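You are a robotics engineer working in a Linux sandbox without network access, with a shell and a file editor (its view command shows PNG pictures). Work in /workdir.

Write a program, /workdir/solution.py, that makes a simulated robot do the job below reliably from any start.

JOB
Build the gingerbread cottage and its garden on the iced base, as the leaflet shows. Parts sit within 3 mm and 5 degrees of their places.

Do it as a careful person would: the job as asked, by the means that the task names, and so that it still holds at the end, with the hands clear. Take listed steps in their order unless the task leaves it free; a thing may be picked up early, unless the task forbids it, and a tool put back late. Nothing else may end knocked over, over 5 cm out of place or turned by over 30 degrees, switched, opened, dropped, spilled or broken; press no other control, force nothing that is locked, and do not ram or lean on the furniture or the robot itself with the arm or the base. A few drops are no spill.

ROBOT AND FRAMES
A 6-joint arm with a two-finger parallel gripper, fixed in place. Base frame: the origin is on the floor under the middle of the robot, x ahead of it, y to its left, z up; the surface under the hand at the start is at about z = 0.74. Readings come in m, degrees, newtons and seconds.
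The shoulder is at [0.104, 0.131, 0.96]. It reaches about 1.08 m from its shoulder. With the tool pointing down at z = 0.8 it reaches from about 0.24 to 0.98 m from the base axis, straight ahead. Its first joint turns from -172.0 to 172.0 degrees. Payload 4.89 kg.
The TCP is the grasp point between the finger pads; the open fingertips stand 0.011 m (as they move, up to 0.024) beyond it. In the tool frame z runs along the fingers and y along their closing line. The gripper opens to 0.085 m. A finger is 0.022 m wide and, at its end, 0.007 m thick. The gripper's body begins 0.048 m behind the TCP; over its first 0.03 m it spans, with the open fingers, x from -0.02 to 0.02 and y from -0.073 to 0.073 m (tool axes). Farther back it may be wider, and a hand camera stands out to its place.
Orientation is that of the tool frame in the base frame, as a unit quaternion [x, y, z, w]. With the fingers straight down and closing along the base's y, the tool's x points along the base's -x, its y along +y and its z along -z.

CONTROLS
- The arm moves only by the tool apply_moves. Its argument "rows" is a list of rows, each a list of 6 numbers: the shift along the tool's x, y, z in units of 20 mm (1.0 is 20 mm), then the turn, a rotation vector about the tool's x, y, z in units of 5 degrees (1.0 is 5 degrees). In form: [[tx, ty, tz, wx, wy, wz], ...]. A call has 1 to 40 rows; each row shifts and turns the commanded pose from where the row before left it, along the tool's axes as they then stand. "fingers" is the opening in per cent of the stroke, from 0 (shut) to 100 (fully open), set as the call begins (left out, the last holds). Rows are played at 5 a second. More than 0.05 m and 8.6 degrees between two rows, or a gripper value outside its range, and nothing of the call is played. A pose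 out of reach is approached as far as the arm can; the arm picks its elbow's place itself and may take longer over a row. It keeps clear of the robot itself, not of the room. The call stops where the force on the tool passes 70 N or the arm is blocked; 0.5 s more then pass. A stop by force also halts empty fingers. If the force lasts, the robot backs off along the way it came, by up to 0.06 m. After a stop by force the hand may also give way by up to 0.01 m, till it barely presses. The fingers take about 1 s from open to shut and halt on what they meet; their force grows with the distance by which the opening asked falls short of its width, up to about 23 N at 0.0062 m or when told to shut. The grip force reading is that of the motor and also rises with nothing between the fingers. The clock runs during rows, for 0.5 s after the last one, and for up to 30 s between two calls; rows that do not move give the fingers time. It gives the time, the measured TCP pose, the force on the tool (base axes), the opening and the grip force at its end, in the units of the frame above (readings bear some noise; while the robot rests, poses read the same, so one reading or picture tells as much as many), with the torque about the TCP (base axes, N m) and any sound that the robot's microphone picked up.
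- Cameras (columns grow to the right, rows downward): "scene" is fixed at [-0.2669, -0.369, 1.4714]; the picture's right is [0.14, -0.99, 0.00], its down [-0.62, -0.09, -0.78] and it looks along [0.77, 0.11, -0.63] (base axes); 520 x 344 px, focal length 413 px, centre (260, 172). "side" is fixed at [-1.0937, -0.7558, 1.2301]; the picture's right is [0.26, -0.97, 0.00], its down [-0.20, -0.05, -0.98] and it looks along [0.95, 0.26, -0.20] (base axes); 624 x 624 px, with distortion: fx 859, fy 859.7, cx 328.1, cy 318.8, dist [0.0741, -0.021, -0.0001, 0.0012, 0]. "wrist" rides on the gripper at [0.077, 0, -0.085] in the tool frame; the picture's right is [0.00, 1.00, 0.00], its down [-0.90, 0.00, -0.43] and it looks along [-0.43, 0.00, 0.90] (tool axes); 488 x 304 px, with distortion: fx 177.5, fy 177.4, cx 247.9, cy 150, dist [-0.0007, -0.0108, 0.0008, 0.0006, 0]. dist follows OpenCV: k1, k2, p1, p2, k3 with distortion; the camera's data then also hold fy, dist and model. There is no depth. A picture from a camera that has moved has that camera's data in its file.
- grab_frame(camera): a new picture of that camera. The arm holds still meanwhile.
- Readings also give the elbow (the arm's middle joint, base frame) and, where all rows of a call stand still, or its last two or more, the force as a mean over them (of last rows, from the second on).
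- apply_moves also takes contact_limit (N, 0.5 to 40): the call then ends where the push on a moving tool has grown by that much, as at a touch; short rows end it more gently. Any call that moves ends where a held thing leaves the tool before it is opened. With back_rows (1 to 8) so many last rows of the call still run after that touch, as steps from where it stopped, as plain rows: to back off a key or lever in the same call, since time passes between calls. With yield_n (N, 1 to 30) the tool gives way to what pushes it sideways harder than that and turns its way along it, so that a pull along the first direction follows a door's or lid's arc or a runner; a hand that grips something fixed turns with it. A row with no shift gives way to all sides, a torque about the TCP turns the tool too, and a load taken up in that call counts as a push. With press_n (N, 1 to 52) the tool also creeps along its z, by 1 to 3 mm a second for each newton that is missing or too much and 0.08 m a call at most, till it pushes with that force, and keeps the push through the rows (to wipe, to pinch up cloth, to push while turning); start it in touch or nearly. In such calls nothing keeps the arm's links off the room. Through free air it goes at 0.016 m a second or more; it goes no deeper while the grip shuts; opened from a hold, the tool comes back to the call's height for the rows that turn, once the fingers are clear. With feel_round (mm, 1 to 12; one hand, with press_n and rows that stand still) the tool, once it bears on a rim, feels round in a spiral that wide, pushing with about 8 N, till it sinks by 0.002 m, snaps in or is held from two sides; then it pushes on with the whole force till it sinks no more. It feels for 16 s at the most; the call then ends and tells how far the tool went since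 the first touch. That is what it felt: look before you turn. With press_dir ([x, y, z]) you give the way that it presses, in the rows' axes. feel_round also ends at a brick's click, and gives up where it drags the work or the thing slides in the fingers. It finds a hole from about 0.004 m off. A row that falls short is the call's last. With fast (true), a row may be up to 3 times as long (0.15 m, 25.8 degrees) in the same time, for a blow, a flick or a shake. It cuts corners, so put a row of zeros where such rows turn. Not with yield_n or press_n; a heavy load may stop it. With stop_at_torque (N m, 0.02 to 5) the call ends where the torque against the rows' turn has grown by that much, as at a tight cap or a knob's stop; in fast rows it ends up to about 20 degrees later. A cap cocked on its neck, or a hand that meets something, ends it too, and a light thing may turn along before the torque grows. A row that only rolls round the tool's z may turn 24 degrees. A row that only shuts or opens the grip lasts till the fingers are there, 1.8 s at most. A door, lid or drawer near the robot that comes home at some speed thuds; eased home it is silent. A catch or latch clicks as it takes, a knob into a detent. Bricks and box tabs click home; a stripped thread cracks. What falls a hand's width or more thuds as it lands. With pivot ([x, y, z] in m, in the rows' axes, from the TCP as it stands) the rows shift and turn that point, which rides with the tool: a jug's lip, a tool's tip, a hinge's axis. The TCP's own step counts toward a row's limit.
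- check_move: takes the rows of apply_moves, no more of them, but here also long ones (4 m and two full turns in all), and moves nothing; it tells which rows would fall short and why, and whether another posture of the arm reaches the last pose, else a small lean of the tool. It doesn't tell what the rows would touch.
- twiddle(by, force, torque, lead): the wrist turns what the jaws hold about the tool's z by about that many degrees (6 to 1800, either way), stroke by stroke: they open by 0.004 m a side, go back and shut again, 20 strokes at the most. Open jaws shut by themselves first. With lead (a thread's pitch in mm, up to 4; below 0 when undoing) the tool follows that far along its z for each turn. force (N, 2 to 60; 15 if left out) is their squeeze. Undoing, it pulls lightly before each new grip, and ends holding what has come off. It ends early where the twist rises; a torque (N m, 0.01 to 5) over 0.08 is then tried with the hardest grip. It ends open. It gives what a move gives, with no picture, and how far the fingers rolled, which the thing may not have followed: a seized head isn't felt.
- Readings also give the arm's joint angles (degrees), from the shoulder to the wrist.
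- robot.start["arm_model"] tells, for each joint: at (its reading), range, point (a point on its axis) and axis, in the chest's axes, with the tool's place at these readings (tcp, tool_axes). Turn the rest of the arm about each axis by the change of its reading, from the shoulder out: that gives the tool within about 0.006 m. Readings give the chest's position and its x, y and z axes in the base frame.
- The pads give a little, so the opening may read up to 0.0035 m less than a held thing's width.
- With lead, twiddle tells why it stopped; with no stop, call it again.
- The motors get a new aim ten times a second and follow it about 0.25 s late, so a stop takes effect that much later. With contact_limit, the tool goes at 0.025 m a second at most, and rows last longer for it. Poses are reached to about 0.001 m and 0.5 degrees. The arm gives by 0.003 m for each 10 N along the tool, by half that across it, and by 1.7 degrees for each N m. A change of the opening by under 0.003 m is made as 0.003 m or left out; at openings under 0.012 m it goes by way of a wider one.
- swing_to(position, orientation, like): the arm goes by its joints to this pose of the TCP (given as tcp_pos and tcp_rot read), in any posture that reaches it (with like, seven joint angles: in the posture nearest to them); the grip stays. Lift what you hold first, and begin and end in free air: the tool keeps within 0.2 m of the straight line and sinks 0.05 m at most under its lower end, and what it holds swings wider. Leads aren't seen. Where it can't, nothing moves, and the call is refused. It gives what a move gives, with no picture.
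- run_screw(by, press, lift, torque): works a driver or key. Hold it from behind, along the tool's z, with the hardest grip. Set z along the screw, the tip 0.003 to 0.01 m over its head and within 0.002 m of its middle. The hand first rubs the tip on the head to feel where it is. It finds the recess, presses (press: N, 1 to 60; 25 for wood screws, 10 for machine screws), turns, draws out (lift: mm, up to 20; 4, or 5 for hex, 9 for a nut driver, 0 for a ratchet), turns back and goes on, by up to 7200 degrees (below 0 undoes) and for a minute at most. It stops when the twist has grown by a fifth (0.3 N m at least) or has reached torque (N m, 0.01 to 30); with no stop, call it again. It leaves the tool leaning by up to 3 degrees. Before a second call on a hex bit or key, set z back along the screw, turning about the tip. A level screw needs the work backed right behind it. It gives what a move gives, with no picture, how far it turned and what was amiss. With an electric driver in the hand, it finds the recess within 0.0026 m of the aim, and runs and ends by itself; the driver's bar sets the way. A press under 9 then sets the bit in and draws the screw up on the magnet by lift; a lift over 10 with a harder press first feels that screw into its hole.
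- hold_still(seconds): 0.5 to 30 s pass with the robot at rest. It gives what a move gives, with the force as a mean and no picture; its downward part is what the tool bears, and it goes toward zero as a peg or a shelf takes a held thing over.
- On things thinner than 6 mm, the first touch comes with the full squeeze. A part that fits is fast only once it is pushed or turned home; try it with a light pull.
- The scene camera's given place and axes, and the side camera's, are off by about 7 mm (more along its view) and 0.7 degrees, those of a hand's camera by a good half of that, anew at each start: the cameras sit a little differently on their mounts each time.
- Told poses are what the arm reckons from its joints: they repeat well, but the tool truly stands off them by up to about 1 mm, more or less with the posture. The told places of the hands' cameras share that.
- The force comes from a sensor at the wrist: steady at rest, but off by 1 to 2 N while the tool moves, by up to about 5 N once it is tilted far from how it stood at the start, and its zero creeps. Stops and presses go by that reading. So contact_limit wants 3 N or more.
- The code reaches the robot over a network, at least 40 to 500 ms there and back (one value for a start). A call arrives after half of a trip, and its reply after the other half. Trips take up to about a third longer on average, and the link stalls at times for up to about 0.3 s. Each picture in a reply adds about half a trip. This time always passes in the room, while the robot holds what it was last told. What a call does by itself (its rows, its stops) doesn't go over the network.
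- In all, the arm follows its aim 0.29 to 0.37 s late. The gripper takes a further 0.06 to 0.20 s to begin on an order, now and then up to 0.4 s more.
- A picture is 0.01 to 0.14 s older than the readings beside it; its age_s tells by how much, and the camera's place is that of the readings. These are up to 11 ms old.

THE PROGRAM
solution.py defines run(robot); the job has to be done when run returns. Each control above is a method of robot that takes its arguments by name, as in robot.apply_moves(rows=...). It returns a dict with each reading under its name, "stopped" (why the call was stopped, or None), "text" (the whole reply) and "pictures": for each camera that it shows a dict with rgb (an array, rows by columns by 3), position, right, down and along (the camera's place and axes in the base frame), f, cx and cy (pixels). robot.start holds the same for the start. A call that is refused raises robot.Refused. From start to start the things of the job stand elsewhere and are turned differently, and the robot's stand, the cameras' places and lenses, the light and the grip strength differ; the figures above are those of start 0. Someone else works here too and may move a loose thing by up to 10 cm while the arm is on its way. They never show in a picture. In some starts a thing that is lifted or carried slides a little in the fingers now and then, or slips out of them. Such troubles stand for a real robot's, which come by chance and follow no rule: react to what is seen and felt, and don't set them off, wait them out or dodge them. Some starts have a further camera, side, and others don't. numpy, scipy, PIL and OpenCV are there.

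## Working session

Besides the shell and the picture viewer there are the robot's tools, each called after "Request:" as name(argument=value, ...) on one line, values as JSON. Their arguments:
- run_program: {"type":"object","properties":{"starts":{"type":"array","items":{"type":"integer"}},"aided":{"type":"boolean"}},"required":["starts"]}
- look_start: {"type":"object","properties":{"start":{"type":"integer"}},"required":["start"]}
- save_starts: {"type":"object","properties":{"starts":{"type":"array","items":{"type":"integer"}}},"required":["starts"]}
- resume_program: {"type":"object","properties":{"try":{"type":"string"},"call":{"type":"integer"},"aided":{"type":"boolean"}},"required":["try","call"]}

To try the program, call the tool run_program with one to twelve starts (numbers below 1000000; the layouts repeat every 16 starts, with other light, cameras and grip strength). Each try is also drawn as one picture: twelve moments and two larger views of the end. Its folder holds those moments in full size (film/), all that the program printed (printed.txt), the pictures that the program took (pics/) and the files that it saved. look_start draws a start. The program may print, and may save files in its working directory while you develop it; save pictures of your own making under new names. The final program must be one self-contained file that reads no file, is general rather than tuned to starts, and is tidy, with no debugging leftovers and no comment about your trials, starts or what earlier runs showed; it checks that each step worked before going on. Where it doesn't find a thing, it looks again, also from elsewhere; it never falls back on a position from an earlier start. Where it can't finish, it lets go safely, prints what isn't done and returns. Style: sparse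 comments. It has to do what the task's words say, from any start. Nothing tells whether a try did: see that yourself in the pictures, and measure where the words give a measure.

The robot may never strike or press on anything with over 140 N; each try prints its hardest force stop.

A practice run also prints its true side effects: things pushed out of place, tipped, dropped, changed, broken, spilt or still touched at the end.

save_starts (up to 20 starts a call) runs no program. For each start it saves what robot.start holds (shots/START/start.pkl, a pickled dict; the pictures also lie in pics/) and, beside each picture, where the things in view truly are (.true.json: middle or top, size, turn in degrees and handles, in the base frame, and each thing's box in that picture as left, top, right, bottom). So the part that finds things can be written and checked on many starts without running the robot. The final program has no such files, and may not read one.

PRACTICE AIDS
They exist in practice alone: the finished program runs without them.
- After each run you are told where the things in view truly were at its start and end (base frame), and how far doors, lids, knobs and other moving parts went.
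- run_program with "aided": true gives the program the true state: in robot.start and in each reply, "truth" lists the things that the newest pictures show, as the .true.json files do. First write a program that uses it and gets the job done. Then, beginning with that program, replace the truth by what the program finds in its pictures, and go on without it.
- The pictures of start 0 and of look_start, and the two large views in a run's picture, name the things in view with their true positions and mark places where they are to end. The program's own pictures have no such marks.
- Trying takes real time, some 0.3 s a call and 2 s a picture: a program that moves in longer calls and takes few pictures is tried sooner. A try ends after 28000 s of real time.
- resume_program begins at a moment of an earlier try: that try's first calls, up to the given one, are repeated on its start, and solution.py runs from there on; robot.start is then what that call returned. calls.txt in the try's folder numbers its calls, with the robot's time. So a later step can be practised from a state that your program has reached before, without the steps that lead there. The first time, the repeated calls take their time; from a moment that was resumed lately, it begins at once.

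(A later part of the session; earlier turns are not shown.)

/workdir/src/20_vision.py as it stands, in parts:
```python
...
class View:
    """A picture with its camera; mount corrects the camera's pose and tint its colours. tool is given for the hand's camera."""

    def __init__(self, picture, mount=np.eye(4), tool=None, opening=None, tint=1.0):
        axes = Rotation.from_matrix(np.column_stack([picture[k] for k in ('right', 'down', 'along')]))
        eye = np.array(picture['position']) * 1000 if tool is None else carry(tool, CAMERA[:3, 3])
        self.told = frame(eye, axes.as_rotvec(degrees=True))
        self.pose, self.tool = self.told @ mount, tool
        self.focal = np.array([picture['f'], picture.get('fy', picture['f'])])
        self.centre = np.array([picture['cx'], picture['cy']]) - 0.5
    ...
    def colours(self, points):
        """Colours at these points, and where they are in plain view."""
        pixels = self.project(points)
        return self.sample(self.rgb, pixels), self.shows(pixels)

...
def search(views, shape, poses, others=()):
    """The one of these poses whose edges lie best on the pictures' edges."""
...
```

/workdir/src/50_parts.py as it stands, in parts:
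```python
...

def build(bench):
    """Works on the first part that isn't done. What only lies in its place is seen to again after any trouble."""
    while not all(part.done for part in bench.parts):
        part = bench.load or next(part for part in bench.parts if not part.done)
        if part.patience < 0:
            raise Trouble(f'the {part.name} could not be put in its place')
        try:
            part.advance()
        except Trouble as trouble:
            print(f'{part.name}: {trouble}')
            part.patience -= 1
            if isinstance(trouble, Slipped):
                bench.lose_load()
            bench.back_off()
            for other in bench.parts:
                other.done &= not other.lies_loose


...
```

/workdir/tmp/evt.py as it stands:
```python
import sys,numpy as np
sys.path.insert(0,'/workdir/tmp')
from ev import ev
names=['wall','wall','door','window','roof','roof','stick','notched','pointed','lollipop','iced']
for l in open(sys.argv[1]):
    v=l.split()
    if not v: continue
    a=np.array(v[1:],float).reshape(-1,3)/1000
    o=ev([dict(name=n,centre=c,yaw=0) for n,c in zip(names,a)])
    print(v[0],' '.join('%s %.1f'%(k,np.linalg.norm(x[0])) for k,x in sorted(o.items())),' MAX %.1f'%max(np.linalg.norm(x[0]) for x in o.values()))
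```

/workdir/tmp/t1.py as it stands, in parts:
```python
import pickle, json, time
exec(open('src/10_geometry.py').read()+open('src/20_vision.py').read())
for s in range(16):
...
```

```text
                                                                                                                                                                                                                                                                                                                                                                                                                                                                                                                                                                                                                                                                                                                                                                                                                                                                                                                                                                                                                                                                                                                                                                                                                                                                                                                                                                                                                                                                                                                                                                                                                                                                                                                                                                                                                                                                                                                                                                                                                                                                                                                                                                                                                                                                                               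                                                                                                                                                                                                                                                             
END t=744 cpu 39 views 80 not done: []

start 233: the program ran to its end; ended at 722 s after 340 calls; force stops 0; side effects: none; picture: runs/057_start233/film.png
truly, at the start (base frame, m): gingerbread wall middle [0.704, -0.067, 0.783], turned -135.0 degrees; gingerbread wall middle [0.753, -0.117, 0.783], turned -135.0 degrees; door gable middle [0.803, -0.166, 0.809], turned -135.0 degrees; window gable middle [0.852, -0.216, 0.809], turned -135.0 degrees; gingerbread roof middle [0.329, -0.456, 0.763], turned -45.0 degrees; gingerbread roof middle [0.399, -0.527, 0.763], turned -45.0 degrees; striped candy stick middle [0.283, -0.573, 0.77], turned -135.0 degrees; notched tree biscuit middle [0.477, -0.583, 0.791], turned -135.0 degrees; pointed tree biscuit middle [0.406, -0.654, 0.802], turned -135.0 degrees; orange lollipop middle [0.735, -0.242, 0.76], turned -150.0 degrees
truly, at the end (base frame, m): gingerbread wall middle [0.617, -0.303, 0.791], turned 135.0 degrees; gingerbread wall middle [0.557, -0.362, 0.791], turned 135.0 degrees; door gable middle [0.559, -0.304, 0.827], turned -135.0 degrees; window gable middle [0.615, -0.361, 0.827], turned -135.0 degrees; gingerbread roof middle [0.614, -0.306, 0.867], turned 45.0 degrees; gingerbread roof middle [0.561, -0.359, 0.867], turned -135.0 degrees; striped candy stick middle [0.587, -0.332, 0.892], turned -135.0 degrees; notched tree biscuit middle [0.482, -0.38, 0.799], turned -135.0 degrees; pointed tree biscuit middle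 [0.483, -0.38, 0.81], turned 135.0 degrees; orange lollipop middle [0.541, -0.444, 0.798], turned 150.0 degrees; iced cottage base middle [0.562, -0.35, 0.759], turned -135.0 degrees; grey biscuit board middle [0.562, -0.35, 0.755], turned -135.0 degrees; cottage leaflet middle [0.88, -0.44, 0.873], turned -140.0 degrees
                                                                                                                                                                                                                                                                                                                                                                                                                                                                                                                                                                                                                                                                                                                                                                                                                                                                                                                                                                                                                                                                                                                                                                                                                                                                                                                                                                                                                                                                                                                                                                                                                                                                                                                                                                                                                                                                                                                                                                                                                                                                                                                                                            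                                                                                                                                                                                                                                                                                                                                                                                                
END t=722 cpu 31 views 89 not done: []

start 249: the program ran to its end; ended at 686 s after 295 calls; force stops 0; side effects: none; picture: runs/057_start249/film.png
truly, at the start (base frame, m): gingerbread wall middle [0.704, -0.067, 0.783], turned -135.0 degrees; gingerbread wall middle [0.753, -0.117, 0.783], turned -135.0 degrees; door gable middle [0.803, -0.166, 0.809], turned -135.0 degrees; window gable middle [0.852, -0.216, 0.809], turned -135.0 degrees; gingerbread roof middle [0.329, -0.456, 0.763], turned -45.0 degrees; gingerbread roof middle [0.399, -0.527, 0.763], turned -45.0 degrees; striped candy stick middle [0.283, -0.573, 0.77], turned -135.0 degrees; notched tree biscuit middle [0.477, -0.583, 0.791], turned -135.0 degrees; pointed tree biscuit middle [0.406, -0.654, 0.802], turned -135.0 degrees; orange lollipop middle [0.735, -0.242, 0.76], turned -150.0 degrees; iced cottage base middle [0.562, -0.35, 0.759], turned -135.0 degrees; grey biscuit board middle [0.562, -0.35, 0.755], turned -135.0 degrees; cottage leaflet middle [0.88, -0.44, 0.873], turned -140.0 degrees
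truly, at the end (base frame, m): gingerbread wall middle [0.617, -0.303, 0.791], turned 135.0 degrees; gingerbread wall middle [0.557, -0.363, 0.791], turned 135.0 degrees; door gable middle [0.559, -0.305, 0.827], turned -135.0 degrees; window gable middle [0.616, -0.361, 0.827], turned -135.0 degrees; gingerbread roof middle [0.614, -0.306, 0.867], turned 45.0 degrees; gingerbread roof middle [0.561, -0.359, 0.867], turned -135.0 degrees; striped candy stick middle [0.587, -0.332, 0.892], turned -135.0 degrees; notched tree biscuit middle [0.482, -0.38, 0.799], turned -135.0 degrees; pointed tree biscuit middle [0.482, -0.381, 0.81], turned 135.0 degrees; orange lollipop middle [0.54, -0.445, 0.798], turned -180.0 degrees; iced cottage base middle [0.562, -0.35, 0.759], turned -135.0 degrees; grey biscuit board middle [0.562, -0.35, 0.755], turned -135.0 degrees; cottage leaflet middle [0.88, -0.44, 0.873], turned -140.0 degrees
                                                                                                                                                                                                                                                                                                                                                                                                                                                                                                                                                                                                                                                                                                                                                                                                                                                                                                                                                                                                                                                                                                                                                                                                                                                                                                                                                                                                                                                                                                             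                                                                                                                                                                                                                                                                                                                                                                                                                                                                                                                                                                                                                                                                                                                                                                                                                                                                                                                                                                                                                                               
END t=686 cpu 28 views 71 not done: []
```

```bash
cd /workdir && python3 tmp/ev.py 057; for d in runs/057_*; do echo "## $d  straighten: $(grep -c '== straighten' $d/printed.txt) roofputs: $(grep -c '== put .* roof' $d/printed.txt) stickputs: $(grep -c '== put candy' $d/printed.txt)"; grep -E "!!|^[a-z ]+: |Stopped|built" $d/printed.txt | cut -c1-200; done
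```

```text
057_start233 door 0.4 loll 0.8/0 notc 0.4 poin 0.8 roofL 0.7 roofR 0.6 stic 0.6 wallL 0.6 wallR 0.2 wind 0.5
057_start249 door 1.1 loll 1.0/0 notc 0.4 poin 0.7 roofL 0.7 roofR 0.6 stic 0.6 wallL 0.6 wallR 1.0 wind 0.9
057_start65 door 1.4 loll 0.4/0 notc 0.6 poin 0.5 roofL 1.2 roofR 0.9 stic 0.6 wallL 0.6 wallR 0.9 wind 1.1
057_start66 door 1.4 loll 1.0/1 notc 0.8 poin 0.7 roofL 1.4 roofR 0.5 stic 1.3 wallL 0.4 wallR 0.8 wind 1.8
057_start70 door 0.8 loll 0.7/0 notc 0.3 poin 0.3 roofL 1.7 roofR 0.8 stic 0.9 wallL 0.8 wallR 0.4 wind 1.2
057_start71 door 1.1 loll 1.3/0 notc 0.6 poin 0.6 roofL 1.3 roofR 1.0 stic 1.7 wallL 0.2 wallR 0.6 wind 1.0
057_start74 door 0.3 loll 0.4/0 notc 0.9 poin 0.9 roofL 0.5 roofR 0.1 stic 0.8 wallL 0.1 wallR 0.9 wind 0.5
057_start77 door 1.5 loll 2.0/1 notc 0.2 poin 0.2 roofL 1.0 roofR 0.6 stic 1.6 wallL 0.9 wallR 0.9 wind 2.0
057_start78 door 0.5 loll 1.2/0 notc 0.8 poin 0.8 roofL 0.9 roofR 0.6 stic 1.1 wallL 0.5 wallR 0.9 wind 0.9
057_start79 door 0.1 loll 1.3/0 notc 0.6 poin 0.7 roofL 0.4 roofR 0.9 stic 0.7 wallL 0.4 wallR 1.1 wind 0.6
door [-0.5  0.5  0. ] [0.5 0.5 0. ]
loll [ 0.4 -0.3 -0.3] [0.8 0.5 0. ]
notc [-0.1  0.   0. ] [0.3 0.5 0. ]
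poin [-0. -0.  0.] [0.4 0.5 0. ]
roofL [-0.9  0.1 -0. ] [0.4 0.3 0. ]
roofR [-0.3  0.1 -0. ] [0.5 0.4 0. ]
stic [-0.6 -0.3 -0.5] [0.4 0.4 0. ]
wallL [-0.1  0.4  0. ] [0.2 0.3 0. ]
wallR [-0.1  0.4  0. ] [0.6 0.4 0. ]
wind [-0.6  0.7  0. ] [0.5 0.6 0. ]
## runs/057_start233  straighten: 0 roofputs: 2 stickputs: 1
lollipop: it is no longer there
The cottage and its garden are built.
## runs/057_start249  straighten: 0 roofputs: 2 stickputs: 1
The cottage and its garden are built.
## runs/057_start65  straighten: 1 roofputs: 2 stickputs: 1
The cottage and its garden are built.
## runs/057_start66  straighten: 1 roofputs: 2 stickputs: 1
The cottage and its garden are built.
## runs/057_start70  straighten: 0 roofputs: 3 stickputs: 2
The cottage and its garden are built.
## runs/057_start71  straighten: 2 roofputs: 2 stickputs: 1
The cottage and its garden are built.
## runs/057_start74  straighten: 0 roofputs: 2 stickputs: 1
The cottage and its garden are built.
## runs/057_start77  straighten: 6 roofputs: 2 stickputs: 1
  !! t=171.4 ['stopped in row 6: the held thing left the tool; the commanded pose is now the measured one']
window gable: it slipped out of the fingers
The cottage and its garden are built.
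## runs/057_start78  straighten: 1 roofputs: 2 stickputs: 1
The cottage and its garden are built.
## runs/057_start79  straighten: 0 roofputs: 2 stickputs: 1
The cottage and its garden are built.
```

```bash
cd /workdir && grep -A200 "== put lollipop" runs/057_start77/printed.txt | grep -E "LOLLIPOP|straighten|feel" | tail -28 | cut -c1-200; echo; grep -E "ROOF|STICK|== (put|fetch).*(roof|stick)" runs/057_start70/printed.txt | cut -c1-200
```

```text
  feel left 5.57 [-3.5 -0.8 -4.4] stop [-1.4 -0.5  0.5] w 27.6 g 8.5
  feel left 3.62 [-2.6  0.3 -2.5] stop [-1.6 -1.3  0.6] w 27.6 g 8.5
  fit#73 LOLLIPOP v[71, 72] 0.89 by [0.4, 0.3, 1.0] [-0.1, 0.9, 0.0] at [92.9, 56.9, 74.0] [-4.1, 9.9, -0.0]
== straighten lollipop t=639 cpu 30 call 311
  feel left 0.00 [-0.2  0.5 -0.1]  [-1.   0.3  0.9] w 15.7 g 0.1
  fit#75 LOLLIPOP v[74, 75] 0.90 by [-0.1, 0.6, 0.5] [-0.8, -0.1, -0.0] at [78.4, 63.0, 73.5] [-9.8, -3.1, -0.0]
== straighten lollipop t=660 cpu 30 call 322
  feel left 0.00 [-0.2  0.4  0.3]  [-1.   0.5  0.5] w 15.7 g 0.0
  fit#77 LOLLIPOP v[77, 78] 0.91 by [-0.4, -0.1, 1.0] [0.1, 0.0, -0.0] at [71.1, 48.4, 74.0] [3.1, -9.0, 0.0]
== straighten lollipop t=694 cpu 31 call 333
  feel left 0.00 [-0.2  0.3  0.3]  [-0.8  0.4  0.7] w 15.7 g 0.0
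  fit#79 LOLLIPOP v[80, 81] 0.91 by [0.6, 0.5, 0.7] [-0.8, 0.6, 0.0] at [76.8, 49.0, 74.4] [2.2, -4.4, -0.0]
== straighten lollipop t=722 cpu 32 call 343
  feel left 0.00 [-0.  -0.2 -0.3]  [-0.2  0.4  0.6] w 15.7 g 0.1
  fit#81 LOLLIPOP v[83, 84] 0.84 by [0.1, 0.8, 0.8] [-1.5, -0.1, -0.0] at [70.6, 63.2, 72.8] [-10.5, -10.1, -0.1]
== straighten lollipop t=746 cpu 32 call 353
  feel left 0.00 [-0.3  0.1 -0.3]  [-0.4  0.5  1.1] w 15.7 g 0.0
  fit#83 LOLLIPOP v[86, 87] 0.87 by [0.8, -0.2, 0.5] [-0.3, 0.5, 0.0] at [84.0, 50.6, 74.5] [0.7, 1.5, 0.0]
== straighten lollipop t=778 cpu 33 call 364
  feel left 0.00 [0.9 0.4 0.4]  [-0.5  0.7  0.7] w 15.7 g 0.1
  fit#85 LOLLIPOP v[89, 90] 0.89 by [0.1, 0.3, 0.7] [-0.9, -0.3, -0.0] at [83.3, 51.1, 74.7] [0.1, 0.7, 0.0]
  fit#91 LOLLIPOP v[94, 95] 0.92 by [0.1, 0.3, 0.6] [-0.3, -0.6, -0.0] at [83.3, 51.1, 74.6] [0.7, 0.4, -0.0]

  fit#13 ROOF v[12, 13] 0.91 by [0.5, 0.6, 0.2] [-0.0, -0.0, -0.5] at [237.0, -112.5, 0.2] [-0.0, -0.1, 61.5]
  fit#14 ROOF v[16, 17] 0.77 by [0.1, -0.6, 0.2] [0.1, 0.0, -0.3] at [412.9, -66.0, 0.2] [0.1, 0.0, 1.7]
  fit#37 ROOF v[52, 53] 0.93 by [0.0, -0.1, 0.1] [0.0, -0.0, -0.3] at [237.0, -112.5, 0.1] [0.0, -0.0, 61.7]
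== fetch left roof t=322 cpu 15 call 160
== fetch left roof t=322 cpu 15 call 160
  fit#38 ROOF v[54] 0.98 by [-0.1, -0.2, 0.5] [-0.0, 0.2, -0.2] at [237.2, -112.6, 0.6] [-0.1, 0.1, 61.5]
== put left roof t=336 cpu 15 call 167
  fit#39 ROOF v[55] 0.75 by [1.0, -0.1, 0.1] [-0.0, -0.1, 0.0] at [-58.2, 4.1, 107.9] [68.8, 0.0, -166.3]
  fit#41 ROOF v[56, 57] 0.80 by [0.2, -0.2, 0.1] [0.0, -0.0, -0.3] at [413.5, -66.3, 0.1] [0.0, -0.0, 1.2]
== fetch right roof t=380 cpu 16 call 183
== fetch right roof t=380 cpu 16 call 183
  fit#42 ROOF v[58] 0.95 by [-0.1, 0.3, 0.5] [-0.0, 0.3, 0.2] at [413.3, -66.0, 0.6] [-0.0, 0.3, 1.4]
== put right roof t=395 cpu 17 call 190
  fit#43 ROOF v[59] 0.48 by [-0.3, -0.4, 0.0] [0.0, -0.0, 0.1] at [-1.4, 5.6, 107.4] [0.1, 45.0, 0.1]
  fit#44 ROOF v[59, 60] 0.66 by [0.7, -0.4, 0.1] [0.0, -0.0, 0.1] at [0.1, 5.6, 106.0] [0.1, 45.0, 0.1]
  fit#46 ROOF v[61, 62] 0.63 by [0.2, 0.2, 0.1] [-0.0, 0.0, 0.1] at [-0.8, 5.4, 106.9] [0.0, 45.0, 0.1]
  fit#47 ROOF v[61, 62] 0.48 by [-0.6, 0.1, -0.3] [-1.1, 1.0, -0.2] at [13.3, 4.6, 102.6] [-13.9, 10.9, 178.1]
  fit#48 ROOF v[61, 63] 0.49 by [-1.0, -0.0, -0.0] [-0.0, -0.0, 0.1] at [-0.2, 5.5, 106.2] [0.0, 45.0, 0.1]
  fit#49 ROOF v[61, 63] 0.71 by [1.4, 0.2, 0.7] [0.5, 0.6, 0.8] at [-1.2, 5.5, 107.9] [60.6, -0.2, 169.4]
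== fetch right roof t=445 cpu 26 call 210
== fetch right roof t=445 cpu 26 call 210
  fit#50 ROOF v[64] 0.50 by [0.3, 0.4, 0.1] [0.0, -0.1, 0.4] at [-1.3, 5.1, 108.2] [-60.6, 0.4, -169.2]
== put right roof t=465 cpu 26 call 217
  fit#51 ROOF v[65] 0.64 by [0.1, 0.1, 0.0] [0.0, -0.0, 0.0] at [-2.4, 5.1, 108.5] [0.0, 45.0, -0.0]
  fit#53 STICK v[66] 0.90 by [0.5, -0.1, -0.2] [0.1, -0.0, -0.1] at [355.5, -40.1, 19.8] [0.1, -0.0, -0.1]
== fetch candy stick t=499 cpu 27 call 231
  fit#54 STICK v[66, 67] 0.83 by [-0.1, -0.0, 0.2] [0.1, -0.0, -0.2] at [355.3, -40.1, 20.0] [0.2, 0.0, -0.2]
== put candy stick t=510 cpu 28 call 237
  fit#55 STICK v[68] 0.84 by [-0.0, 0.1, 0.3] [0.2, -0.0, -0.3] at [-28.9, 4.3, 165.8] [0.3, 0.0, -0.5]
  fit#57 STICK v[69] 0.86 by [0.6, 0.3, -0.3] [-0.0, -0.0, -0.2] at [-32.1, 3.5, 144.0] [0.3, 0.0, -0.2]
== fetch candy stick t=530 cpu 28 call 246
  fit#58 STICK v[69, 70] 0.83 by [0.1, -0.1, -0.6] [-0.1, 0.0, 0.1] at [-32.0, 3.5, 143.4] [0.2, 0.0, -0.2]
== put candy stick t=543 cpu 28 call 253
  fit#59 STICK v[71] 0.79 by [0.6, 0.3, -0.9] [-0.2, 0.0, -0.2] at [-29.3, 5.5, 163.8] [-0.1, 0.0, -0.3]
  fit#61 STICK v[72] 0.91 by [0.1, 0.5, -0.3] [0.1, -0.0, -0.3] at [-30.8, 5.4, 141.9] [0.0, 0.0, -0.2]
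  fit#80 ROOF v[90] 0.74 by [0.1, -0.0, 0.0] [-0.0, -0.0, -0.0] at [-58.9, 5.0, 107.1] [68.9, 0.1, -166.3]
  fit#82 ROOF v[91] 0.89 by [-0.0, 0.1, -0.1] [0.0, 0.1, -0.0] at [-1.9, 5.1, 107.8] [0.0, 45.1, -0.0]
  fit#84 STICK v[92] 0.91 by [0.4, 0.0, -0.2] [0.0, -0.0, 0.1] at [-31.4, 5.4, 141.7] [0.1, 0.0, -0.0]
```

```bash
cd /workdir && python3 - <<'EOF'
p='src/50_parts.py'
s=open(p).read()
a='''        build(bench)
        robot.hold_still(seconds=8)
        for part in bench.parts:
'''
b='''        build(bench)
        # A last look at the parts that only lie in their places.
        for part in bench.parts:
'''
assert s.count(a)==1
open(p,'w').write(s.replace(a,b))
p='src/20_vision.py'
s=open(p).read()
a='''    """A picture with its camera; mount corrects the camera's pose and tint its colours. tool is given for the hand's camera."""'''
b='''    """A picture with its camera, whose pose mount corrects and whose colours tint does. The hand's camera needs tool."""'''
assert s.count(a)==1
open(p,'w').write(s.replace(a,b))
EOF
./build.sh final; python3 -m pyflakes solution.py 2>&1 | head; python3 - <<'EOF'
import ast,re,collections
s=open('/workdir/solution.py').read()
t=ast.parse(s)
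names=[n.name for n in ast.walk(t) if isinstance(n,(ast.FunctionDef,ast.ClassDef))]+[x.id for n in t.body if isinstance(n,ast.Assign) for x in ast.walk(n.targets[0]) if isinstance(x,ast.Name)]
print('unused:',[n for n in set(names) if len(re.findall(r'\b'+n+r'\b',s))<2])
print('lines',s.count('\n'),'longest',max(map(len,s.split('\n'))))
print([l for l in s.split('\n') if re.search(r'truth|pickle|open\(|debug|start \d|TODO|sleep',l)])
print([l.strip() for l in s.split('\n') if re.search(r'#(?! ---)',l)])
EOF
cp solution.py tmp/solution_058.py; rm -rf tmp/src_058; cp -r src tmp/src_058; md5sum solution.py
```

```text
python3.13: No module named pyflakes
unused: ['run']
lines 1926 longest 132
[]
["# An ear's inner end (x, z), its direction from z, its width, the opening to come with and the slack to leave with.", '# A last look at the parts that only lie in their places.']
436ab8f5e97964b1f4a6c9720bf31594  solution.py
```

Request:
run_program(starts=[300,301,302,303,304,305,306,307,308,309,310,311])

```text
start 300: the program ran to its end; ended at 705 s after 302 calls; force stops 0; side effects: none; picture: runs/058_start300/film.png
truly, at the start (base frame, m): gingerbread wall middle [0.598, -0.103, 0.783], turned -135.0 degrees; gingerbread wall middle [0.647, -0.152, 0.783], turned -135.0 degrees; door gable middle [0.697, -0.202, 0.809], turned -135.0 degrees; window gable middle [0.746, -0.251, 0.809], turned -135.0 degrees; gingerbread roof middle [0.223, -0.491, 0.763], turned -45.0 degrees; gingerbread roof middle [0.293, -0.562, 0.763], turned -45.0 degrees; striped candy stick middle [0.177, -0.608, 0.77], turned -135.0 degrees; notched tree biscuit middle [0.371, -0.619, 0.791], turned -135.0 degrees; pointed tree biscuit middle [0.301, -0.689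, 0.802], turned -135.0 degrees; orange lollipop middle [0.827, -0.231, 0.756], turned 159.0 degrees; iced cottage base middle [0.456, -0.385, 0.759], turned -135.0 degrees; grey biscuit board middle [0.456, -0.385, 0.755], turned -135.0 degrees; cottage leaflet middle [0.892, -0.419, 0.873], turned -139.0 degrees
truly, at the end (base frame, m): gingerbread wall middle [0.51, -0.338, 0.791], turned 135.0 degrees; gingerbread wall middle [0.451, -0.397, 0.791], turned 135.0 degrees; door gable middle [0.453, -0.339, 0.827], turned -135.0 degrees; window gable middle [0.51, -0.396, 0.827], turned -135.0 degrees; gingerbread roof middle [0.508, -0.341, 0.867], turned 45.0 degrees; gingerbread roof middle [0.454, -0.394, 0.867], turned -135.0 degrees; striped candy stick middle [0.482, -0.367, 0.892], turned -135.0 degrees; notched tree biscuit middle [0.376, -0.415, 0.799], turned -135.0 degrees; pointed tree biscuit middle [0.376, -0.416, 0.81], turned 135.0 degrees; orange lollipop middle [0.434, -0.48, 0.798], turned 74.0 degrees; iced cottage base middle [0.456, -0.385, 0.759], turned -135.0 degrees; grey biscuit board middle [0.456, -0.385, 0.755], turned -135.0 degrees
The cottage and its garden are built.

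start 301: the program ran to its end; ended at 664 s after 317 calls; force stops 0; side effects: none; picture: runs/058_start301/film.png
truly, at the start (base frame, m): gingerbread wall middle [0.598, -0.032, 0.783], turned -135.0 degrees; gingerbread wall middle [0.647, -0.081, 0.783], turned -135.0 degrees; door gable middle [0.697, -0.131, 0.809], turned -135.0 degrees; window gable middle [0.746, -0.18, 0.809], turned -135.0 degrees; gingerbread roof middle [0.223, -0.421, 0.763], turned -45.0 degrees; gingerbread roof middle [0.293, -0.491, 0.763], turned -45.0 degrees; striped candy stick middle [0.177, -0.537, 0.77], turned -135.0 degrees; notched tree biscuit middle [0.371, -0.548, 0.791], turned -135.0 degrees; pointed tree biscuit middle [0.301, -0.619, 0.802], turned -135.0 degrees; orange lollipop middle [0.365, -0.187, 0.756], turned 2.0 degrees; iced cottage base middle [0.456, -0.315, 0.759], turned -135.0 degrees; grey biscuit board middle [0.456, -0.315, 0.755], turned -135.0 degrees
truly, at the end (base frame, m): gingerbread wall middle [0.51, -0.267, 0.791], turned 135.0 degrees; gingerbread wall middle [0.451, -0.327, 0.791], turned 135.0 degrees; door gable middle [0.452, -0.268, 0.827], turned -135.0 degrees; window gable middle [0.509, -0.325, 0.827], turned -135.0 degrees; gingerbread roof middle [0.508, -0.27, 0.867], turned 45.0 degrees; gingerbread roof middle [0.454, -0.323, 0.867], turned -135.0 degrees; striped candy stick middle [0.481, -0.297, 0.892], turned -135.0 degrees; notched tree biscuit middle [0.376, -0.344, 0.799], turned -135.0 degrees; pointed tree biscuit middle [0.376, -0.345, 0.81], turned 135.0 degrees; orange lollipop middle [0.435, -0.41, 0.798], turned 150.0 degrees; iced cottage base middle [0.456, -0.315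, 0.759], turned -135.0 degrees; grey biscuit board middle [0.456, -0.315, 0.755], turned -135.0 degrees
The cottage and its garden are built.

start 302: the program ran to its end; ended at 743 s after 346 calls; force stops 0; side effects: none; picture: runs/058_start302/film.png
truly, at the start (base frame, m): gingerbread wall middle [0.704, -0.138, 0.783], turned -135.0 degrees; gingerbread wall middle [0.753, -0.187, 0.783], turned -135.0 degrees; door gable middle [0.803, -0.237, 0.809], turned -135.0 degrees; window gable middle [0.852, -0.286, 0.809], turned -135.0 degrees; gingerbread roof middle [0.329, -0.527, 0.763], turned -45.0 degrees; gingerbread roof middle [0.4, -0.608, 0.763], turned -50.0 degrees; striped candy stick middle [0.283, -0.643, 0.77], turned -135.0 degrees; notched tree biscuit middle [0.477, -0.654, 0.791], turned -135.0 degrees; pointed tree biscuit middle [0.407, -0.725, 0.802], turned -135.0 degrees; orange lollipop middle [0.729, -0.474, 0.754], turned 112.0 degrees; iced cottage base middle [0.562, -0.421, 0.759], turned -135.0 degrees; grey biscuit board middle [0.562, -0.421, 0.755], turned -135.0 degrees
truly, at the end (base frame, m): gingerbread wall middle [0.617, -0.373, 0.791], turned 135.0 degrees; gingerbread wall middle [0.558, -0.433, 0.791], turned 135.0 degrees; door gable middle [0.56, -0.374, 0.827], turned -135.0 degrees; window gable middle [0.616, -0.431, 0.827], turned -135.0 degrees; gingerbread roof middle [0.615, -0.376, 0.867], turned 45.0 degrees; gingerbread roof middle [0.561, -0.429, 0.867], turned -135.0 degrees; striped candy stick middle [0.588, -0.402, 0.892], turned -135.0 degrees; notched tree biscuit middle [0.483, -0.451, 0.799], turned -134.0 degrees; pointed tree biscuit middle [0.483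, -0.451, 0.81], turned 136.0 degrees; orange lollipop middle [0.54, -0.515, 0.798], turned -150.0 degrees; iced cottage base middle [0.562, -0.421, 0.759], turned -135.0 degrees; grey biscuit board middle [0.562, -0.421, 0.755], turned -135.0 degrees
The cottage and its garden are built.

start 303: the program ran to its end; ended at 957 s after 414 calls; force stops 0; side effects: none; picture: runs/058_start303/film.png
truly, at the start (base frame, m): gingerbread wall middle [0.739, -0.173, 0.783], turned -135.0 degrees; gingerbread wall middle [0.788, -0.223, 0.783], turned -135.0 degrees; door gable middle [0.838, -0.272, 0.809], turned -135.0 degrees; window gable middle [0.887, -0.322, 0.809], turned -135.0 degrees; gingerbread roof middle [0.364, -0.562, 0.763], turned -45.0 degrees; gingerbread roof middle [0.435, -0.633, 0.763], turned -45.0 degrees; striped candy stick middle [0.318, -0.679, 0.77], turned -135.0 degrees; notched tree biscuit middle [0.513, -0.689, 0.791], turned -135.0 degrees; pointed tree biscuit middle [0.442, -0.76, 0.802], turned -135.0 degrees; orange lollipop middle [0.866, -0.165, 0.76], turned 62.0 degrees
truly, at the end (base frame, m): gingerbread wall middle [0.652, -0.409, 0.791], turned 135.0 degrees; gingerbread wall middle [0.593, -0.468, 0.791], turned 135.0 degrees; door gable middle [0.594, -0.41, 0.827], turned -135.0 degrees; window gable middle [0.651, -0.466, 0.827], turned 45.0 degrees; gingerbread roof middle [0.649, -0.411, 0.867], turned 45.0 degrees; gingerbread roof middle [0.596, -0.464, 0.867], turned -135.0 degrees; striped candy stick middle [0.623, -0.439, 0.892], turned -135.0 degrees; notched tree biscuit middle [0.518, -0.486, 0.799], turned -135.0 degrees; pointed tree biscuit middle [0.518,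 -0.486, 0.81], turned 135.0 degrees; orange lollipop middle [0.575, -0.551, 0.798], turned 88.0 degrees; iced cottage base middle [0.597, -0.456, 0.759], turned -135.0 degrees; grey biscuit board middle [0.598, -0.456, 0.755], turned -135.0 degrees
The cottage and its garden are built.

start 304: the program ran to its end; ended at 687 s after 318 calls; force stops 0; side effects: none; picture: runs/058_start304/film.png
truly, at the start (base frame, m): gingerbread wall middle [0.668, -0.032, 0.783], turned -135.0 degrees; gingerbread wall middle [0.718, -0.081, 0.783], turned -135.0 degrees; door gable middle [0.767, -0.131, 0.809], turned -135.0 degrees; window gable middle [0.817, -0.18, 0.809], turned -135.0 degrees; gingerbread roof middle [0.293, -0.421, 0.763], turned -45.0 degrees; gingerbread roof middle [0.364, -0.491, 0.763], turned -45.0 degrees; striped candy stick middle [0.247, -0.537, 0.77], turned -135.0 degrees; notched tree biscuit middle [0.442, -0.548, 0.791], turned -135.0 degrees; pointed tree biscuit middle [0.371, -0.619, 0.802], turned -135.0 degrees; orange lollipop middle [0.761, -0.284, 0.754], turned 11.0 degrees; iced cottage base middle [0.527, -0.315, 0.759], turned -135.0 degrees; grey biscuit board middle [0.527, -0.315, 0.755], turned -135.0 degrees
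truly, at the end (base frame, m): gingerbread wall middle [0.582, -0.267, 0.791], turned 135.0 degrees; gingerbread wall middle [0.522, -0.327, 0.791], turned 135.0 degrees; door gable middle [0.524, -0.268, 0.827], turned -135.0 degrees; window gable middle [0.581, -0.325, 0.827], turned -135.0 degrees; gingerbread roof middle [0.58, -0.271, 0.867], turned 45.0 degrees; gingerbread roof middle [0.526, -0.323, 0.867], turned -135.0 degrees; striped candy stick middle [0.553, -0.297, 0.892], turned -135.0 degrees; notched tree biscuit middle [0.447, -0.344, 0.799], turned -135.0 degrees; pointed tree biscuit middle [0.447, -0.345, 0.81], turned 135.0 degrees; orange lollipop middle [0.507, -0.409, 0.798], turned 45.0 degrees; iced cottage base middle [0.527, -0.315, 0.759], turned -135.0 degrees; grey biscuit board middle [0.527, -0.315, 0.755], turned -135.0 degrees; cottage leaflet middle [0.945, -0.389, 0.873], turned -135.0 degrees
The cottage and its garden are built.

start 305: the program ran to its end; ended at 694 s after 338 calls; force stops 0; side effects: none; picture: runs/058_start305/film.png
truly, at the start (base frame, m): gingerbread wall middle [0.598, -0.173, 0.783], turned -135.0 degrees; gingerbread wall middle [0.647, -0.223, 0.783], turned -135.0 degrees; door gable middle [0.697, -0.272, 0.809], turned -135.0 degrees; window gable middle [0.746, -0.322, 0.809], turned -135.0 degrees; gingerbread roof middle [0.188, -0.533, 0.763], turned -26.0 degrees; gingerbread roof middle [0.313, -0.649, 0.763], turned 127.0 degrees; striped candy stick middle [0.177, -0.679, 0.77], turned -135.0 degrees; notched tree biscuit middle [0.371, -0.689, 0.791], turned -135.0 degrees; pointed tree biscuit middle [0.301, -0.76, 0.802], turned -135.0 degrees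; orange lollipop middle [0.6, -0.504, 0.76], turned -40.0 degrees; iced cottage base middle [0.456, -0.456, 0.759], turned -135.0 degrees; grey biscuit board middle [0.456, -0.456, 0.755], turned -135.0 degrees
truly, at the end (base frame, m): gingerbread wall middle [0.51, -0.409, 0.791], turned 135.0 degrees; gingerbread wall middle [0.451, -0.468, 0.791], turned 135.0 degrees; door gable middle [0.452, -0.41, 0.827], turned -135.0 degrees; window gable middle [0.509, -0.467, 0.827], turned -135.0 degrees; gingerbread roof middle [0.507, -0.412, 0.867], turned 45.0 degrees; gingerbread roof middle [0.454, -0.465, 0.867], turned 45.0 degrees; striped candy stick middle [0.481, -0.438, 0.892], turned -135.0 degrees; notched tree biscuit middle [0.376, -0.486, 0.799], turned -135.0 degrees; pointed tree biscuit middle [0.376, -0.486, 0.81], turned 135.0 degrees; orange lollipop middle [0.435, -0.551, 0.798], turned 119.0 degrees; iced cottage base middle [0.456, -0.456, 0.759], turned -135.0 degrees; grey biscuit board middle [0.456, -0.456, 0.755], turned -135.0 degrees
The cottage and its garden are built.

start 306: the program ran to its end; ended at 660 s after 318 calls; force stops 0; side effects: none; picture: runs/058_start306/film.png
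truly, at the start (base frame, m): gingerbread wall middle [0.704, 0.004, 0.783], turned -135.0 degrees; gingerbread wall middle [0.753, -0.046, 0.783], turned -135.0 degrees; door gable middle [0.803, -0.095, 0.809], turned -135.0 degrees; window gable middle [0.852, -0.145, 0.809], turned -135.0 degrees; gingerbread roof middle [0.288, -0.342, 0.763], turned -34.0 degrees; gingerbread roof middle [0.4, -0.456, 0.763], turned -45.0 degrees; striped candy stick middle [0.283, -0.502, 0.77], turned -135.0 degrees; notched tree biscuit middle [0.477, -0.513, 0.791], turned -135.0 degrees; pointed tree biscuit middle [0.407, -0.583, 0.802], turned -135.0 degrees; orange lollipop middle [0.505, -0.14, 0.754], turned -142.0 degrees
truly, at the end (base frame, m): gingerbread wall middle [0.617, -0.232, 0.791], turned 135.0 degrees; gingerbread wall middle [0.557, -0.292, 0.791], turned 135.0 degrees; door gable middle [0.559, -0.234, 0.827], turned -135.0 degrees; window gable middle [0.616, -0.291, 0.827], turned -135.0 degrees; gingerbread roof middle [0.614, -0.236, 0.867], turned 45.0 degrees; gingerbread roof middle [0.561, -0.288, 0.867], turned -135.0 degrees; striped candy stick middle [0.587, -0.262, 0.892], turned -135.0 degrees; notched tree biscuit middle [0.482, -0.309, 0.799], turned -135.0 degrees; pointed tree biscuit middle [0.482, -0.309, 0.81], turned 135.0 degrees; orange lollipop middle [0.54, -0.374, 0.798], turned 120.0 degrees; iced cottage base middle [0.562, -0.279, 0.759], turned -135.0 degrees; grey biscuit board middle [0.562, -0.279, 0.755], turned -135.0 degrees; cottage leaflet middle [0.979, -0.349, 0.873], turned -130.0 degrees
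The cottage and its garden are built.

start 307: the program ran to its end; ended at 644 s after 294 calls; force stops 0; side effects: none; picture: runs/058_start307/film.png
truly, at the start (base frame, m): gingerbread wall middle [0.704, 0.003, 0.783], turned -135.0 degrees; gingerbread wall middle [0.753, -0.046, 0.783], turned -135.0 degrees; door gable middle [0.803, -0.096, 0.809], turned -135.0 degrees; window gable middle [0.852, -0.145, 0.809], turned -135.0 degrees; gingerbread roof middle [0.313, -0.363, 0.763], turned 57.0 degrees; gingerbread roof middle [0.399, -0.456, 0.763], turned -45.0 degrees; striped candy stick middle [0.283, -0.502, 0.77], turned -135.0 degrees; notched tree biscuit middle [0.477, -0.513, 0.791], turned -135.0 degrees; pointed tree biscuit middle [0.406, -0.583, 0.802], turned -135.0 degrees; orange lollipop middle [0.7, -0.189, 0.761], turned 168.0 degrees
truly, at the end (base frame, m): gingerbread wall middle [0.616, -0.232, 0.791], turned 135.0 degrees; gingerbread wall middle [0.557, -0.291, 0.791], turned 135.0 degrees; door gable middle [0.559, -0.234, 0.827], turned -135.0 degrees; window gable middle [0.615, -0.29, 0.827], turned -135.0 degrees; gingerbread roof middle [0.614, -0.236, 0.867], turned -135.0 degrees; gingerbread roof middle [0.56, -0.288, 0.867], turned -135.0 degrees; striped candy stick middle [0.586, -0.261, 0.892], turned -135.0 degrees; notched tree biscuit middle [0.482, -0.309, 0.799], turned -135.0 degrees; pointed tree biscuit middle [0.482, -0.309, 0.81], turned 135.0 degrees; orange lollipop middle [0.54, -0.374, 0.798], turned 165.0 degrees; iced cottage base middle [0.562, -0.279, 0.759], turned -135.0 degrees; grey biscuit board middle [0.562, -0.279, 0.755], turned -135.0 degrees;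 cottage leaflet middle [0.936, -0.363, 0.873], turned -136.0 degrees
The cottage and its garden are built.

start 308: the program ran to its end; ended at 725 s after 337 calls; force stops 0; side effects: none; picture: runs/058_start308/film.png
truly, at the start (base frame, m): gingerbread wall middle [0.739, -0.032, 0.783], turned -135.0 degrees; gingerbread wall middle [0.788, -0.081, 0.783], turned -135.0 degrees; door gable middle [0.841, -0.134, 0.809], turned -135.0 degrees; window gable middle [0.887, -0.18, 0.809], turned -135.0 degrees; gingerbread roof middle [0.364, -0.421, 0.763], turned -45.0 degrees; gingerbread roof middle [0.435, -0.491, 0.763], turned -45.0 degrees; striped candy stick middle [0.318, -0.537, 0.77], turned -135.0 degrees; notched tree biscuit middle [0.513, -0.548, 0.791], turned -135.0 degrees; pointed tree biscuit middle [0.442, -0.619, 0.802], turned -135.0 degrees; orange lollipop middle [0.827, -0.078, 0.76], turned -46.0 degrees; iced cottage base middle [0.598, -0.315, 0.759], turned -135.0 degrees; grey biscuit board middle [0.598, -0.315, 0.755], turned -135.0 degrees
truly, at the end (base frame, m): gingerbread wall middle [0.652, -0.267, 0.791], turned 135.0 degrees; gingerbread wall middle [0.593, -0.327, 0.791], turned 135.0 degrees; door gable middle [0.595, -0.269, 0.827], turned -135.0 degrees; window gable middle [0.651, -0.326, 0.827], turned -135.0 degrees; gingerbread roof middle [0.65, -0.271, 0.867], turned 45.0 degrees; gingerbread roof middle [0.596, -0.324, 0.867], turned -135.0 degrees; striped candy stick middle [0.622, -0.297, 0.892], turned -135.0 degrees; notched tree biscuit middle [0.518, -0.345, 0.799], turned -135.0 degrees; pointed tree biscuit middle [0.518, -0.345, 0.81], turned 135.0 degrees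; orange lollipop middle [0.576, -0.409, 0.798], turned -45.0 degrees; iced cottage base middle [0.597, -0.315, 0.759], turned -135.0 degrees; grey biscuit board middle [0.598, -0.315, 0.755], turned -135.0 degrees; cottage leaflet middle [0.95, -0.44, 0.873], turned -116.0 degrees
The cottage and its garden are built.

start 309: the program ran to its end; ended at 746 s after 321 calls; force stops 0; side effects: none; picture: runs/058_start309/film.png
truly, at the start (base frame, m): gingerbread wall middle [0.704, -0.138, 0.783], turned -135.0 degrees; gingerbread wall middle [0.753, -0.188, 0.783], turned -135.0 degrees; door gable middle [0.803, -0.237, 0.809], turned -135.0 degrees; window gable middle [0.852, -0.287, 0.809], turned -135.0 degrees; gingerbread roof middle [0.329, -0.527, 0.763], turned -45.0 degrees; gingerbread roof middle [0.399, -0.598, 0.763], turned -45.0 degrees; striped candy stick middle [0.283, -0.644, 0.77], turned -135.0 degrees; notched tree biscuit middle [0.477, -0.654, 0.791], turned -135.0 degrees; pointed tree biscuit middle [0.406, -0.725, 0.802], turned -135.0 degrees; orange lollipop middle [0.546, -0.215, 0.756], turned 75.0 degrees; iced cottage base middle [0.562, -0.421, 0.759], turned -135.0 degrees; grey biscuit board middle [0.562, -0.421, 0.755], turned -135.0 degrees
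truly, at the end (base frame, m): gingerbread wall middle [0.617, -0.374, 0.791], turned 135.0 degrees; gingerbread wall middle [0.557, -0.433, 0.791], turned 135.0 degrees; door gable middle [0.559, -0.375, 0.827], turned -135.0 degrees; window gable middle [0.616, -0.432, 0.827], turned -135.0 degrees; gingerbread roof middle [0.614, -0.377, 0.867], turned 45.0 degrees; gingerbread roof middle [0.56, -0.43, 0.867], turned -135.0 degrees; striped candy stick middle [0.587, -0.402, 0.892], turned -135.0 degrees; notched tree biscuit middle [0.482, -0.451, 0.799], turned -135.0 degrees; pointed tree biscuit middle [0.482, -0.451, 0.81], turned 135.0 degrees; orange lollipop middle [0.54, -0.514, 0.798], turned 97.0 degrees; iced cottage base middle [0.562, -0.421, 0.759], turned -135.0 degrees; grey biscuit board middle [0.562, -0.421, 0.755], turned -135.0 degrees
The cottage and its garden are built.

start 310: the program ran to its end; ended at 675 s after 336 calls; force stops 0; side effects: none; picture: runs/058_start310/film.png
truly, at the start (base frame, m): gingerbread wall middle [0.668, -0.103, 0.783], turned -135.0 degrees; gingerbread wall middle [0.718, -0.152, 0.783], turned -135.0 degrees; door gable middle [0.767, -0.202, 0.809], turned -135.0 degrees; window gable middle [0.817, -0.251, 0.809], turned -135.0 degrees; gingerbread roof middle [0.279, -0.473, 0.763], turned 107.0 degrees; gingerbread roof middle [0.188, -0.631, 0.763], turned -134.0 degrees; striped candy stick middle [0.247, -0.608, 0.77], turned -135.0 degrees; notched tree biscuit middle [0.442, -0.619, 0.791], turned -135.0 degrees; pointed tree biscuit middle [0.371, -0.689, 0.802], turned -135.0 degrees; orange lollipop middle [0.687, -0.418, 0.758], turned -102.0 degrees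; iced cottage base middle [0.527, -0.385, 0.759], turned -135.0 degrees; grey biscuit board middle [0.527, -0.385, 0.755], turned -135.0 degrees
truly, at the end (base frame, m): gingerbread wall middle [0.582, -0.338, 0.791], turned 135.0 degrees; gingerbread wall middle [0.523, -0.397, 0.791], turned 135.0 degrees; door gable middle [0.524, -0.339, 0.827], turned -135.0 degrees; window gable middle [0.581, -0.396, 0.827], turned -135.0 degrees; gingerbread roof middle [0.579, -0.341, 0.867], turned -135.0 degrees; gingerbread roof middle [0.526, -0.394, 0.867], turned -135.0 degrees; striped candy stick middle [0.552, -0.366, 0.892], turned -135.0 degrees; notched tree biscuit middle [0.447, -0.415, 0.799], turned -135.0 degrees; pointed tree biscuit middle [0.447, -0.416, 0.81], turned 135.0 degrees; orange lollipop middle [0.505, -0.481, 0.798], turned 122.0 degrees; iced cottage base middle [0.527, -0.385, 0.759], turned -135.0 degrees; grey biscuit board middle [0.527, -0.385, 0.755], turned -135.0 degrees
The cottage and its garden are built.

start 311: the program ran to its end; ended at 562 s after 284 calls; force stops 0; side effects: none; picture: runs/058_start311/film.png
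truly, at the start (base frame, m): gingerbread wall middle [0.633, 0.004, 0.783], turned -135.0 degrees; gingerbread wall middle [0.682, -0.046, 0.783], turned -135.0 degrees; door gable middle [0.732, -0.095, 0.809], turned -135.0 degrees; window gable middle [0.781, -0.145, 0.809], turned -135.0 degrees; gingerbread roof middle [0.258, -0.385, 0.763], turned -45.0 degrees; gingerbread roof middle [0.329, -0.456, 0.763], turned -45.0 degrees; striped candy stick middle [0.212, -0.502, 0.77], turned -135.0 degrees; notched tree biscuit middle [0.407, -0.513, 0.791], turned -135.0 degrees; pointed tree biscuit middle [0.336, -0.583, 0.802], turned -135.0 degrees; orange lollipop middle [0.739, -0.249, 0.756], turned -112.0 degrees; iced cottage base middle [0.491, -0.279, 0.759], turned -135.0 degrees; grey biscuit board middle [0.491, -0.279, 0.755], turned -135.0 degrees
truly, at the end (base frame, m): gingerbread wall middle [0.546, -0.232, 0.791], turned 135.0 degrees; gingerbread wall middle [0.487, -0.291, 0.791], turned 135.0 degrees; door gable middle [0.488, -0.233, 0.827], turned -135.0 degrees; window gable middle [0.546, -0.29, 0.827], turned -135.0 degrees; gingerbread roof middle [0.544, -0.235, 0.867], turned 45.0 degrees; gingerbread roof middle [0.49, -0.288, 0.867], turned -135.0 degrees; striped candy stick middle [0.517, -0.261, 0.892], turned -135.0 degrees; notched tree biscuit middle [0.412, -0.309, 0.799], turned -135.0 degrees; pointed tree biscuit middle [0.412, -0.31, 0.81], turned 135.0 degrees; orange lollipop middle [0.47, -0.374, 0.798], turned 117.0 degrees; iced cottage base middle [0.491, -0.279, 0.759], turned -135.0 degrees; grey biscuit board middle [0.491, -0.279, 0.755], turned -135.0 degrees; cottage leaflet middle [0.865, -0.395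, 0.873], turned -147.0 degrees
The cottage and its garden are built.
```

```bash
cd /workdir && cat > tmp/r058.txt <<'EOF'
300 510 -338 791 451 -397 791 453 -339 827 510 -396 827 508 -341 867 454 -394 867 482 -367 892 376 -415 799 376 -416 810 434 -480 798 456 -385 759
301 510 -267 791 451 -327 791 452 -268 827 509 -325 827 508 -270 867 454 -323 867 481 -297 892 376 -344 799 376 -345 810 435 -410 798 456 -315 759
302 617 -373 791 558 -433 791 560 -374 827 616 -431 827 615 -376 867 561 -429 867 588 -402 892 483 -451 799 483 -451 810 540 -515 798 562 -421 759
303 652 -409 791 593 -468 791 594 -410 827 651 -466 827 649 -411 867 596 -464 867 623 -439 892 518 -486 799 518 -486 810 575 -551 798 597 -456 759
304 582 -267 791 522 -327 791 524 -268 827 581 -325 827 580 -271 867 526 -323 867 553 -297 892 447 -344 799 447 -345 810 507 -409 798 527 -315 759
305 510 -409 791 451 -468 791 452 -410 827 509 -467 827 507 -412 867 454 -465 867 481 -438 892 376 -486 799 376 -486 810 435 -551 798 456 -456 759
306 617 -232 791 557 -292 791 559 -234 827 616 -291 827 614 -236 867 561 -288 867 587 -262 892 482 -309 799 482 -309 810 540 -374 798 562 -279 759
307 616 -232 791 557 -291 791 559 -234 827 615 -290 827 614 -236 867 560 -288 867 586 -261 892 482 -309 799 482 -309 810 540 -374 798 562 -279 759
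308 652 -267 791 593 -327 791 595 -269 827 651 -326 827 650 -271 867 596 -324 867 622 -297 892 518 -345 799 518 -345 810 576 -409 798 597 -315 759
309 617 -374 791 557 -433 791 559 -375 827 616 -432 827 614 -377 867 560 -430 867 587 -402 892 482 -451 799 482 -451 810 540 -514 798 562 -421 759
310 582 -338 791 523 -397 791 524 -339 827 581 -396 827 579 -341 867 526 -394 867 552 -366 892 447 -415 799 447 -416 810 505 -481 798 527 -385 759
311 546 -232 791 487 -291 791 488 -233 827 546 -290 827 544 -235 867 490 -288 867 517 -261 892 412 -309 799 412 -310 810 470 -374 798 491 -279 759
EOF
python3 tmp/evt.py tmp/r058.txt; for d in runs/058_*; do echo "## $d: $(cat $d/printed.txt | tr '\n' '|')"; done; ls runs/058_start303 runs/058_start303/film
```

```text
300 door 0.6 loll 0.9 notc 0.7 poin 0.3 roofL 0.8 roofR 0.5 stic 1.4 wallL 0.5 wallR 0.4 wind 0.9  MAX 1.4
301 door 0.8 loll 0.7 notc 1.0 poin 0.2 roofL 1.0 roofR 0.6 stic 0.5 wallL 0.6 wallR 0.4 wind 0.2  MAX 1.0
302 door 1.5 loll 1.1 notc 0.8 poin 0.8 roofL 1.8 roofR 0.6 stic 1.6 wallL 0.5 wallR 0.9 wind 0.9  MAX 1.8
303 door 0.1 loll 1.4 notc 0.6 poin 0.6 roofL 1.0 roofR 0.7 stic 1.1 wallL 0.4 wallR 0.4 wind 0.8  MAX 1.4
304 door 1.0 loll 1.5 notc 1.0 poin 0.1 roofL 2.1 roofR 0.9 stic 1.5 wallL 0.8 wallR 0.4 wind 1.2  MAX 2.1
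305 door 0.6 loll 0.4 notc 0.5 poin 0.5 roofL 0.2 roofR 0.5 stic 0.6 wallL 0.6 wallR 0.1 wind 0.4  MAX 0.6
306 door 0.8 loll 1.0 notc 0.7 poin 0.7 roofL 1.1 roofR 0.5 stic 0.7 wallL 0.4 wallR 0.8 wind 1.4  MAX 1.4
307 door 0.8 loll 1.0 notc 0.7 poin 0.7 roofL 1.1 roofR 0.5 stic 1.2 wallL 0.6 wallR 0.3 wind 0.2  MAX 1.2
308 door 1.1 loll 0.5 notc 0.4 poin 0.4 roofL 1.4 roofR 0.7 stic 0.6 wallL 0.2 wallR 0.6 wind 0.9  MAX 1.4
309 door 0.5 loll 1.7 notc 0.3 poin 0.3 roofL 0.8 roofR 0.8 stic 1.1 wallL 0.8 wallR 0.4 wind 1.1  MAX 1.7
310 door 0.8 loll 1.1 notc 0.7 poin 0.3 roofL 1.1 roofR 0.8 stic 1.8 wallL 0.8 wallR 1.2 wind 1.2  MAX 1.8
311 door 0.3 loll 0.4 notc 0.8 poin 0.6 roofL 1.4 roofR 0.2 stic 1.1 wallL 0.2 wallR 0.6 wind 1.5  MAX 1.5
## runs/058_start300: The cottage and its garden are built.|
## runs/058_start301: The cottage and its garden are built.|
## runs/058_start302: The cottage and its garden are built.|
## runs/058_start303: The cottage and its garden are built.|
## runs/058_start304: The cottage and its garden are built.|
## runs/058_start305: The cottage and its garden are built.|
## runs/058_start306: The cottage and its garden are built.|
## runs/058_start307: The cottage and its garden are built.|
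## runs/058_start308: The cottage and its garden are built.|
## runs/058_start309: The cottage and its garden are built.|
## runs/058_start310: The cottage and its garden are built.|
## runs/058_start311: The cottage and its garden are built.|
runs/058_start303:
calls.txt
film
film.png
pics
printed.txt
solution.py

runs/058_start303/film:
00_0s.png
01_41s.png
02_68s.png
03_110s.png
04_159s.png
05_233s.png
06_301s.png
07_426s.png
08_588s.png
09_767s.png
10_853s.png
11_957s.png
```

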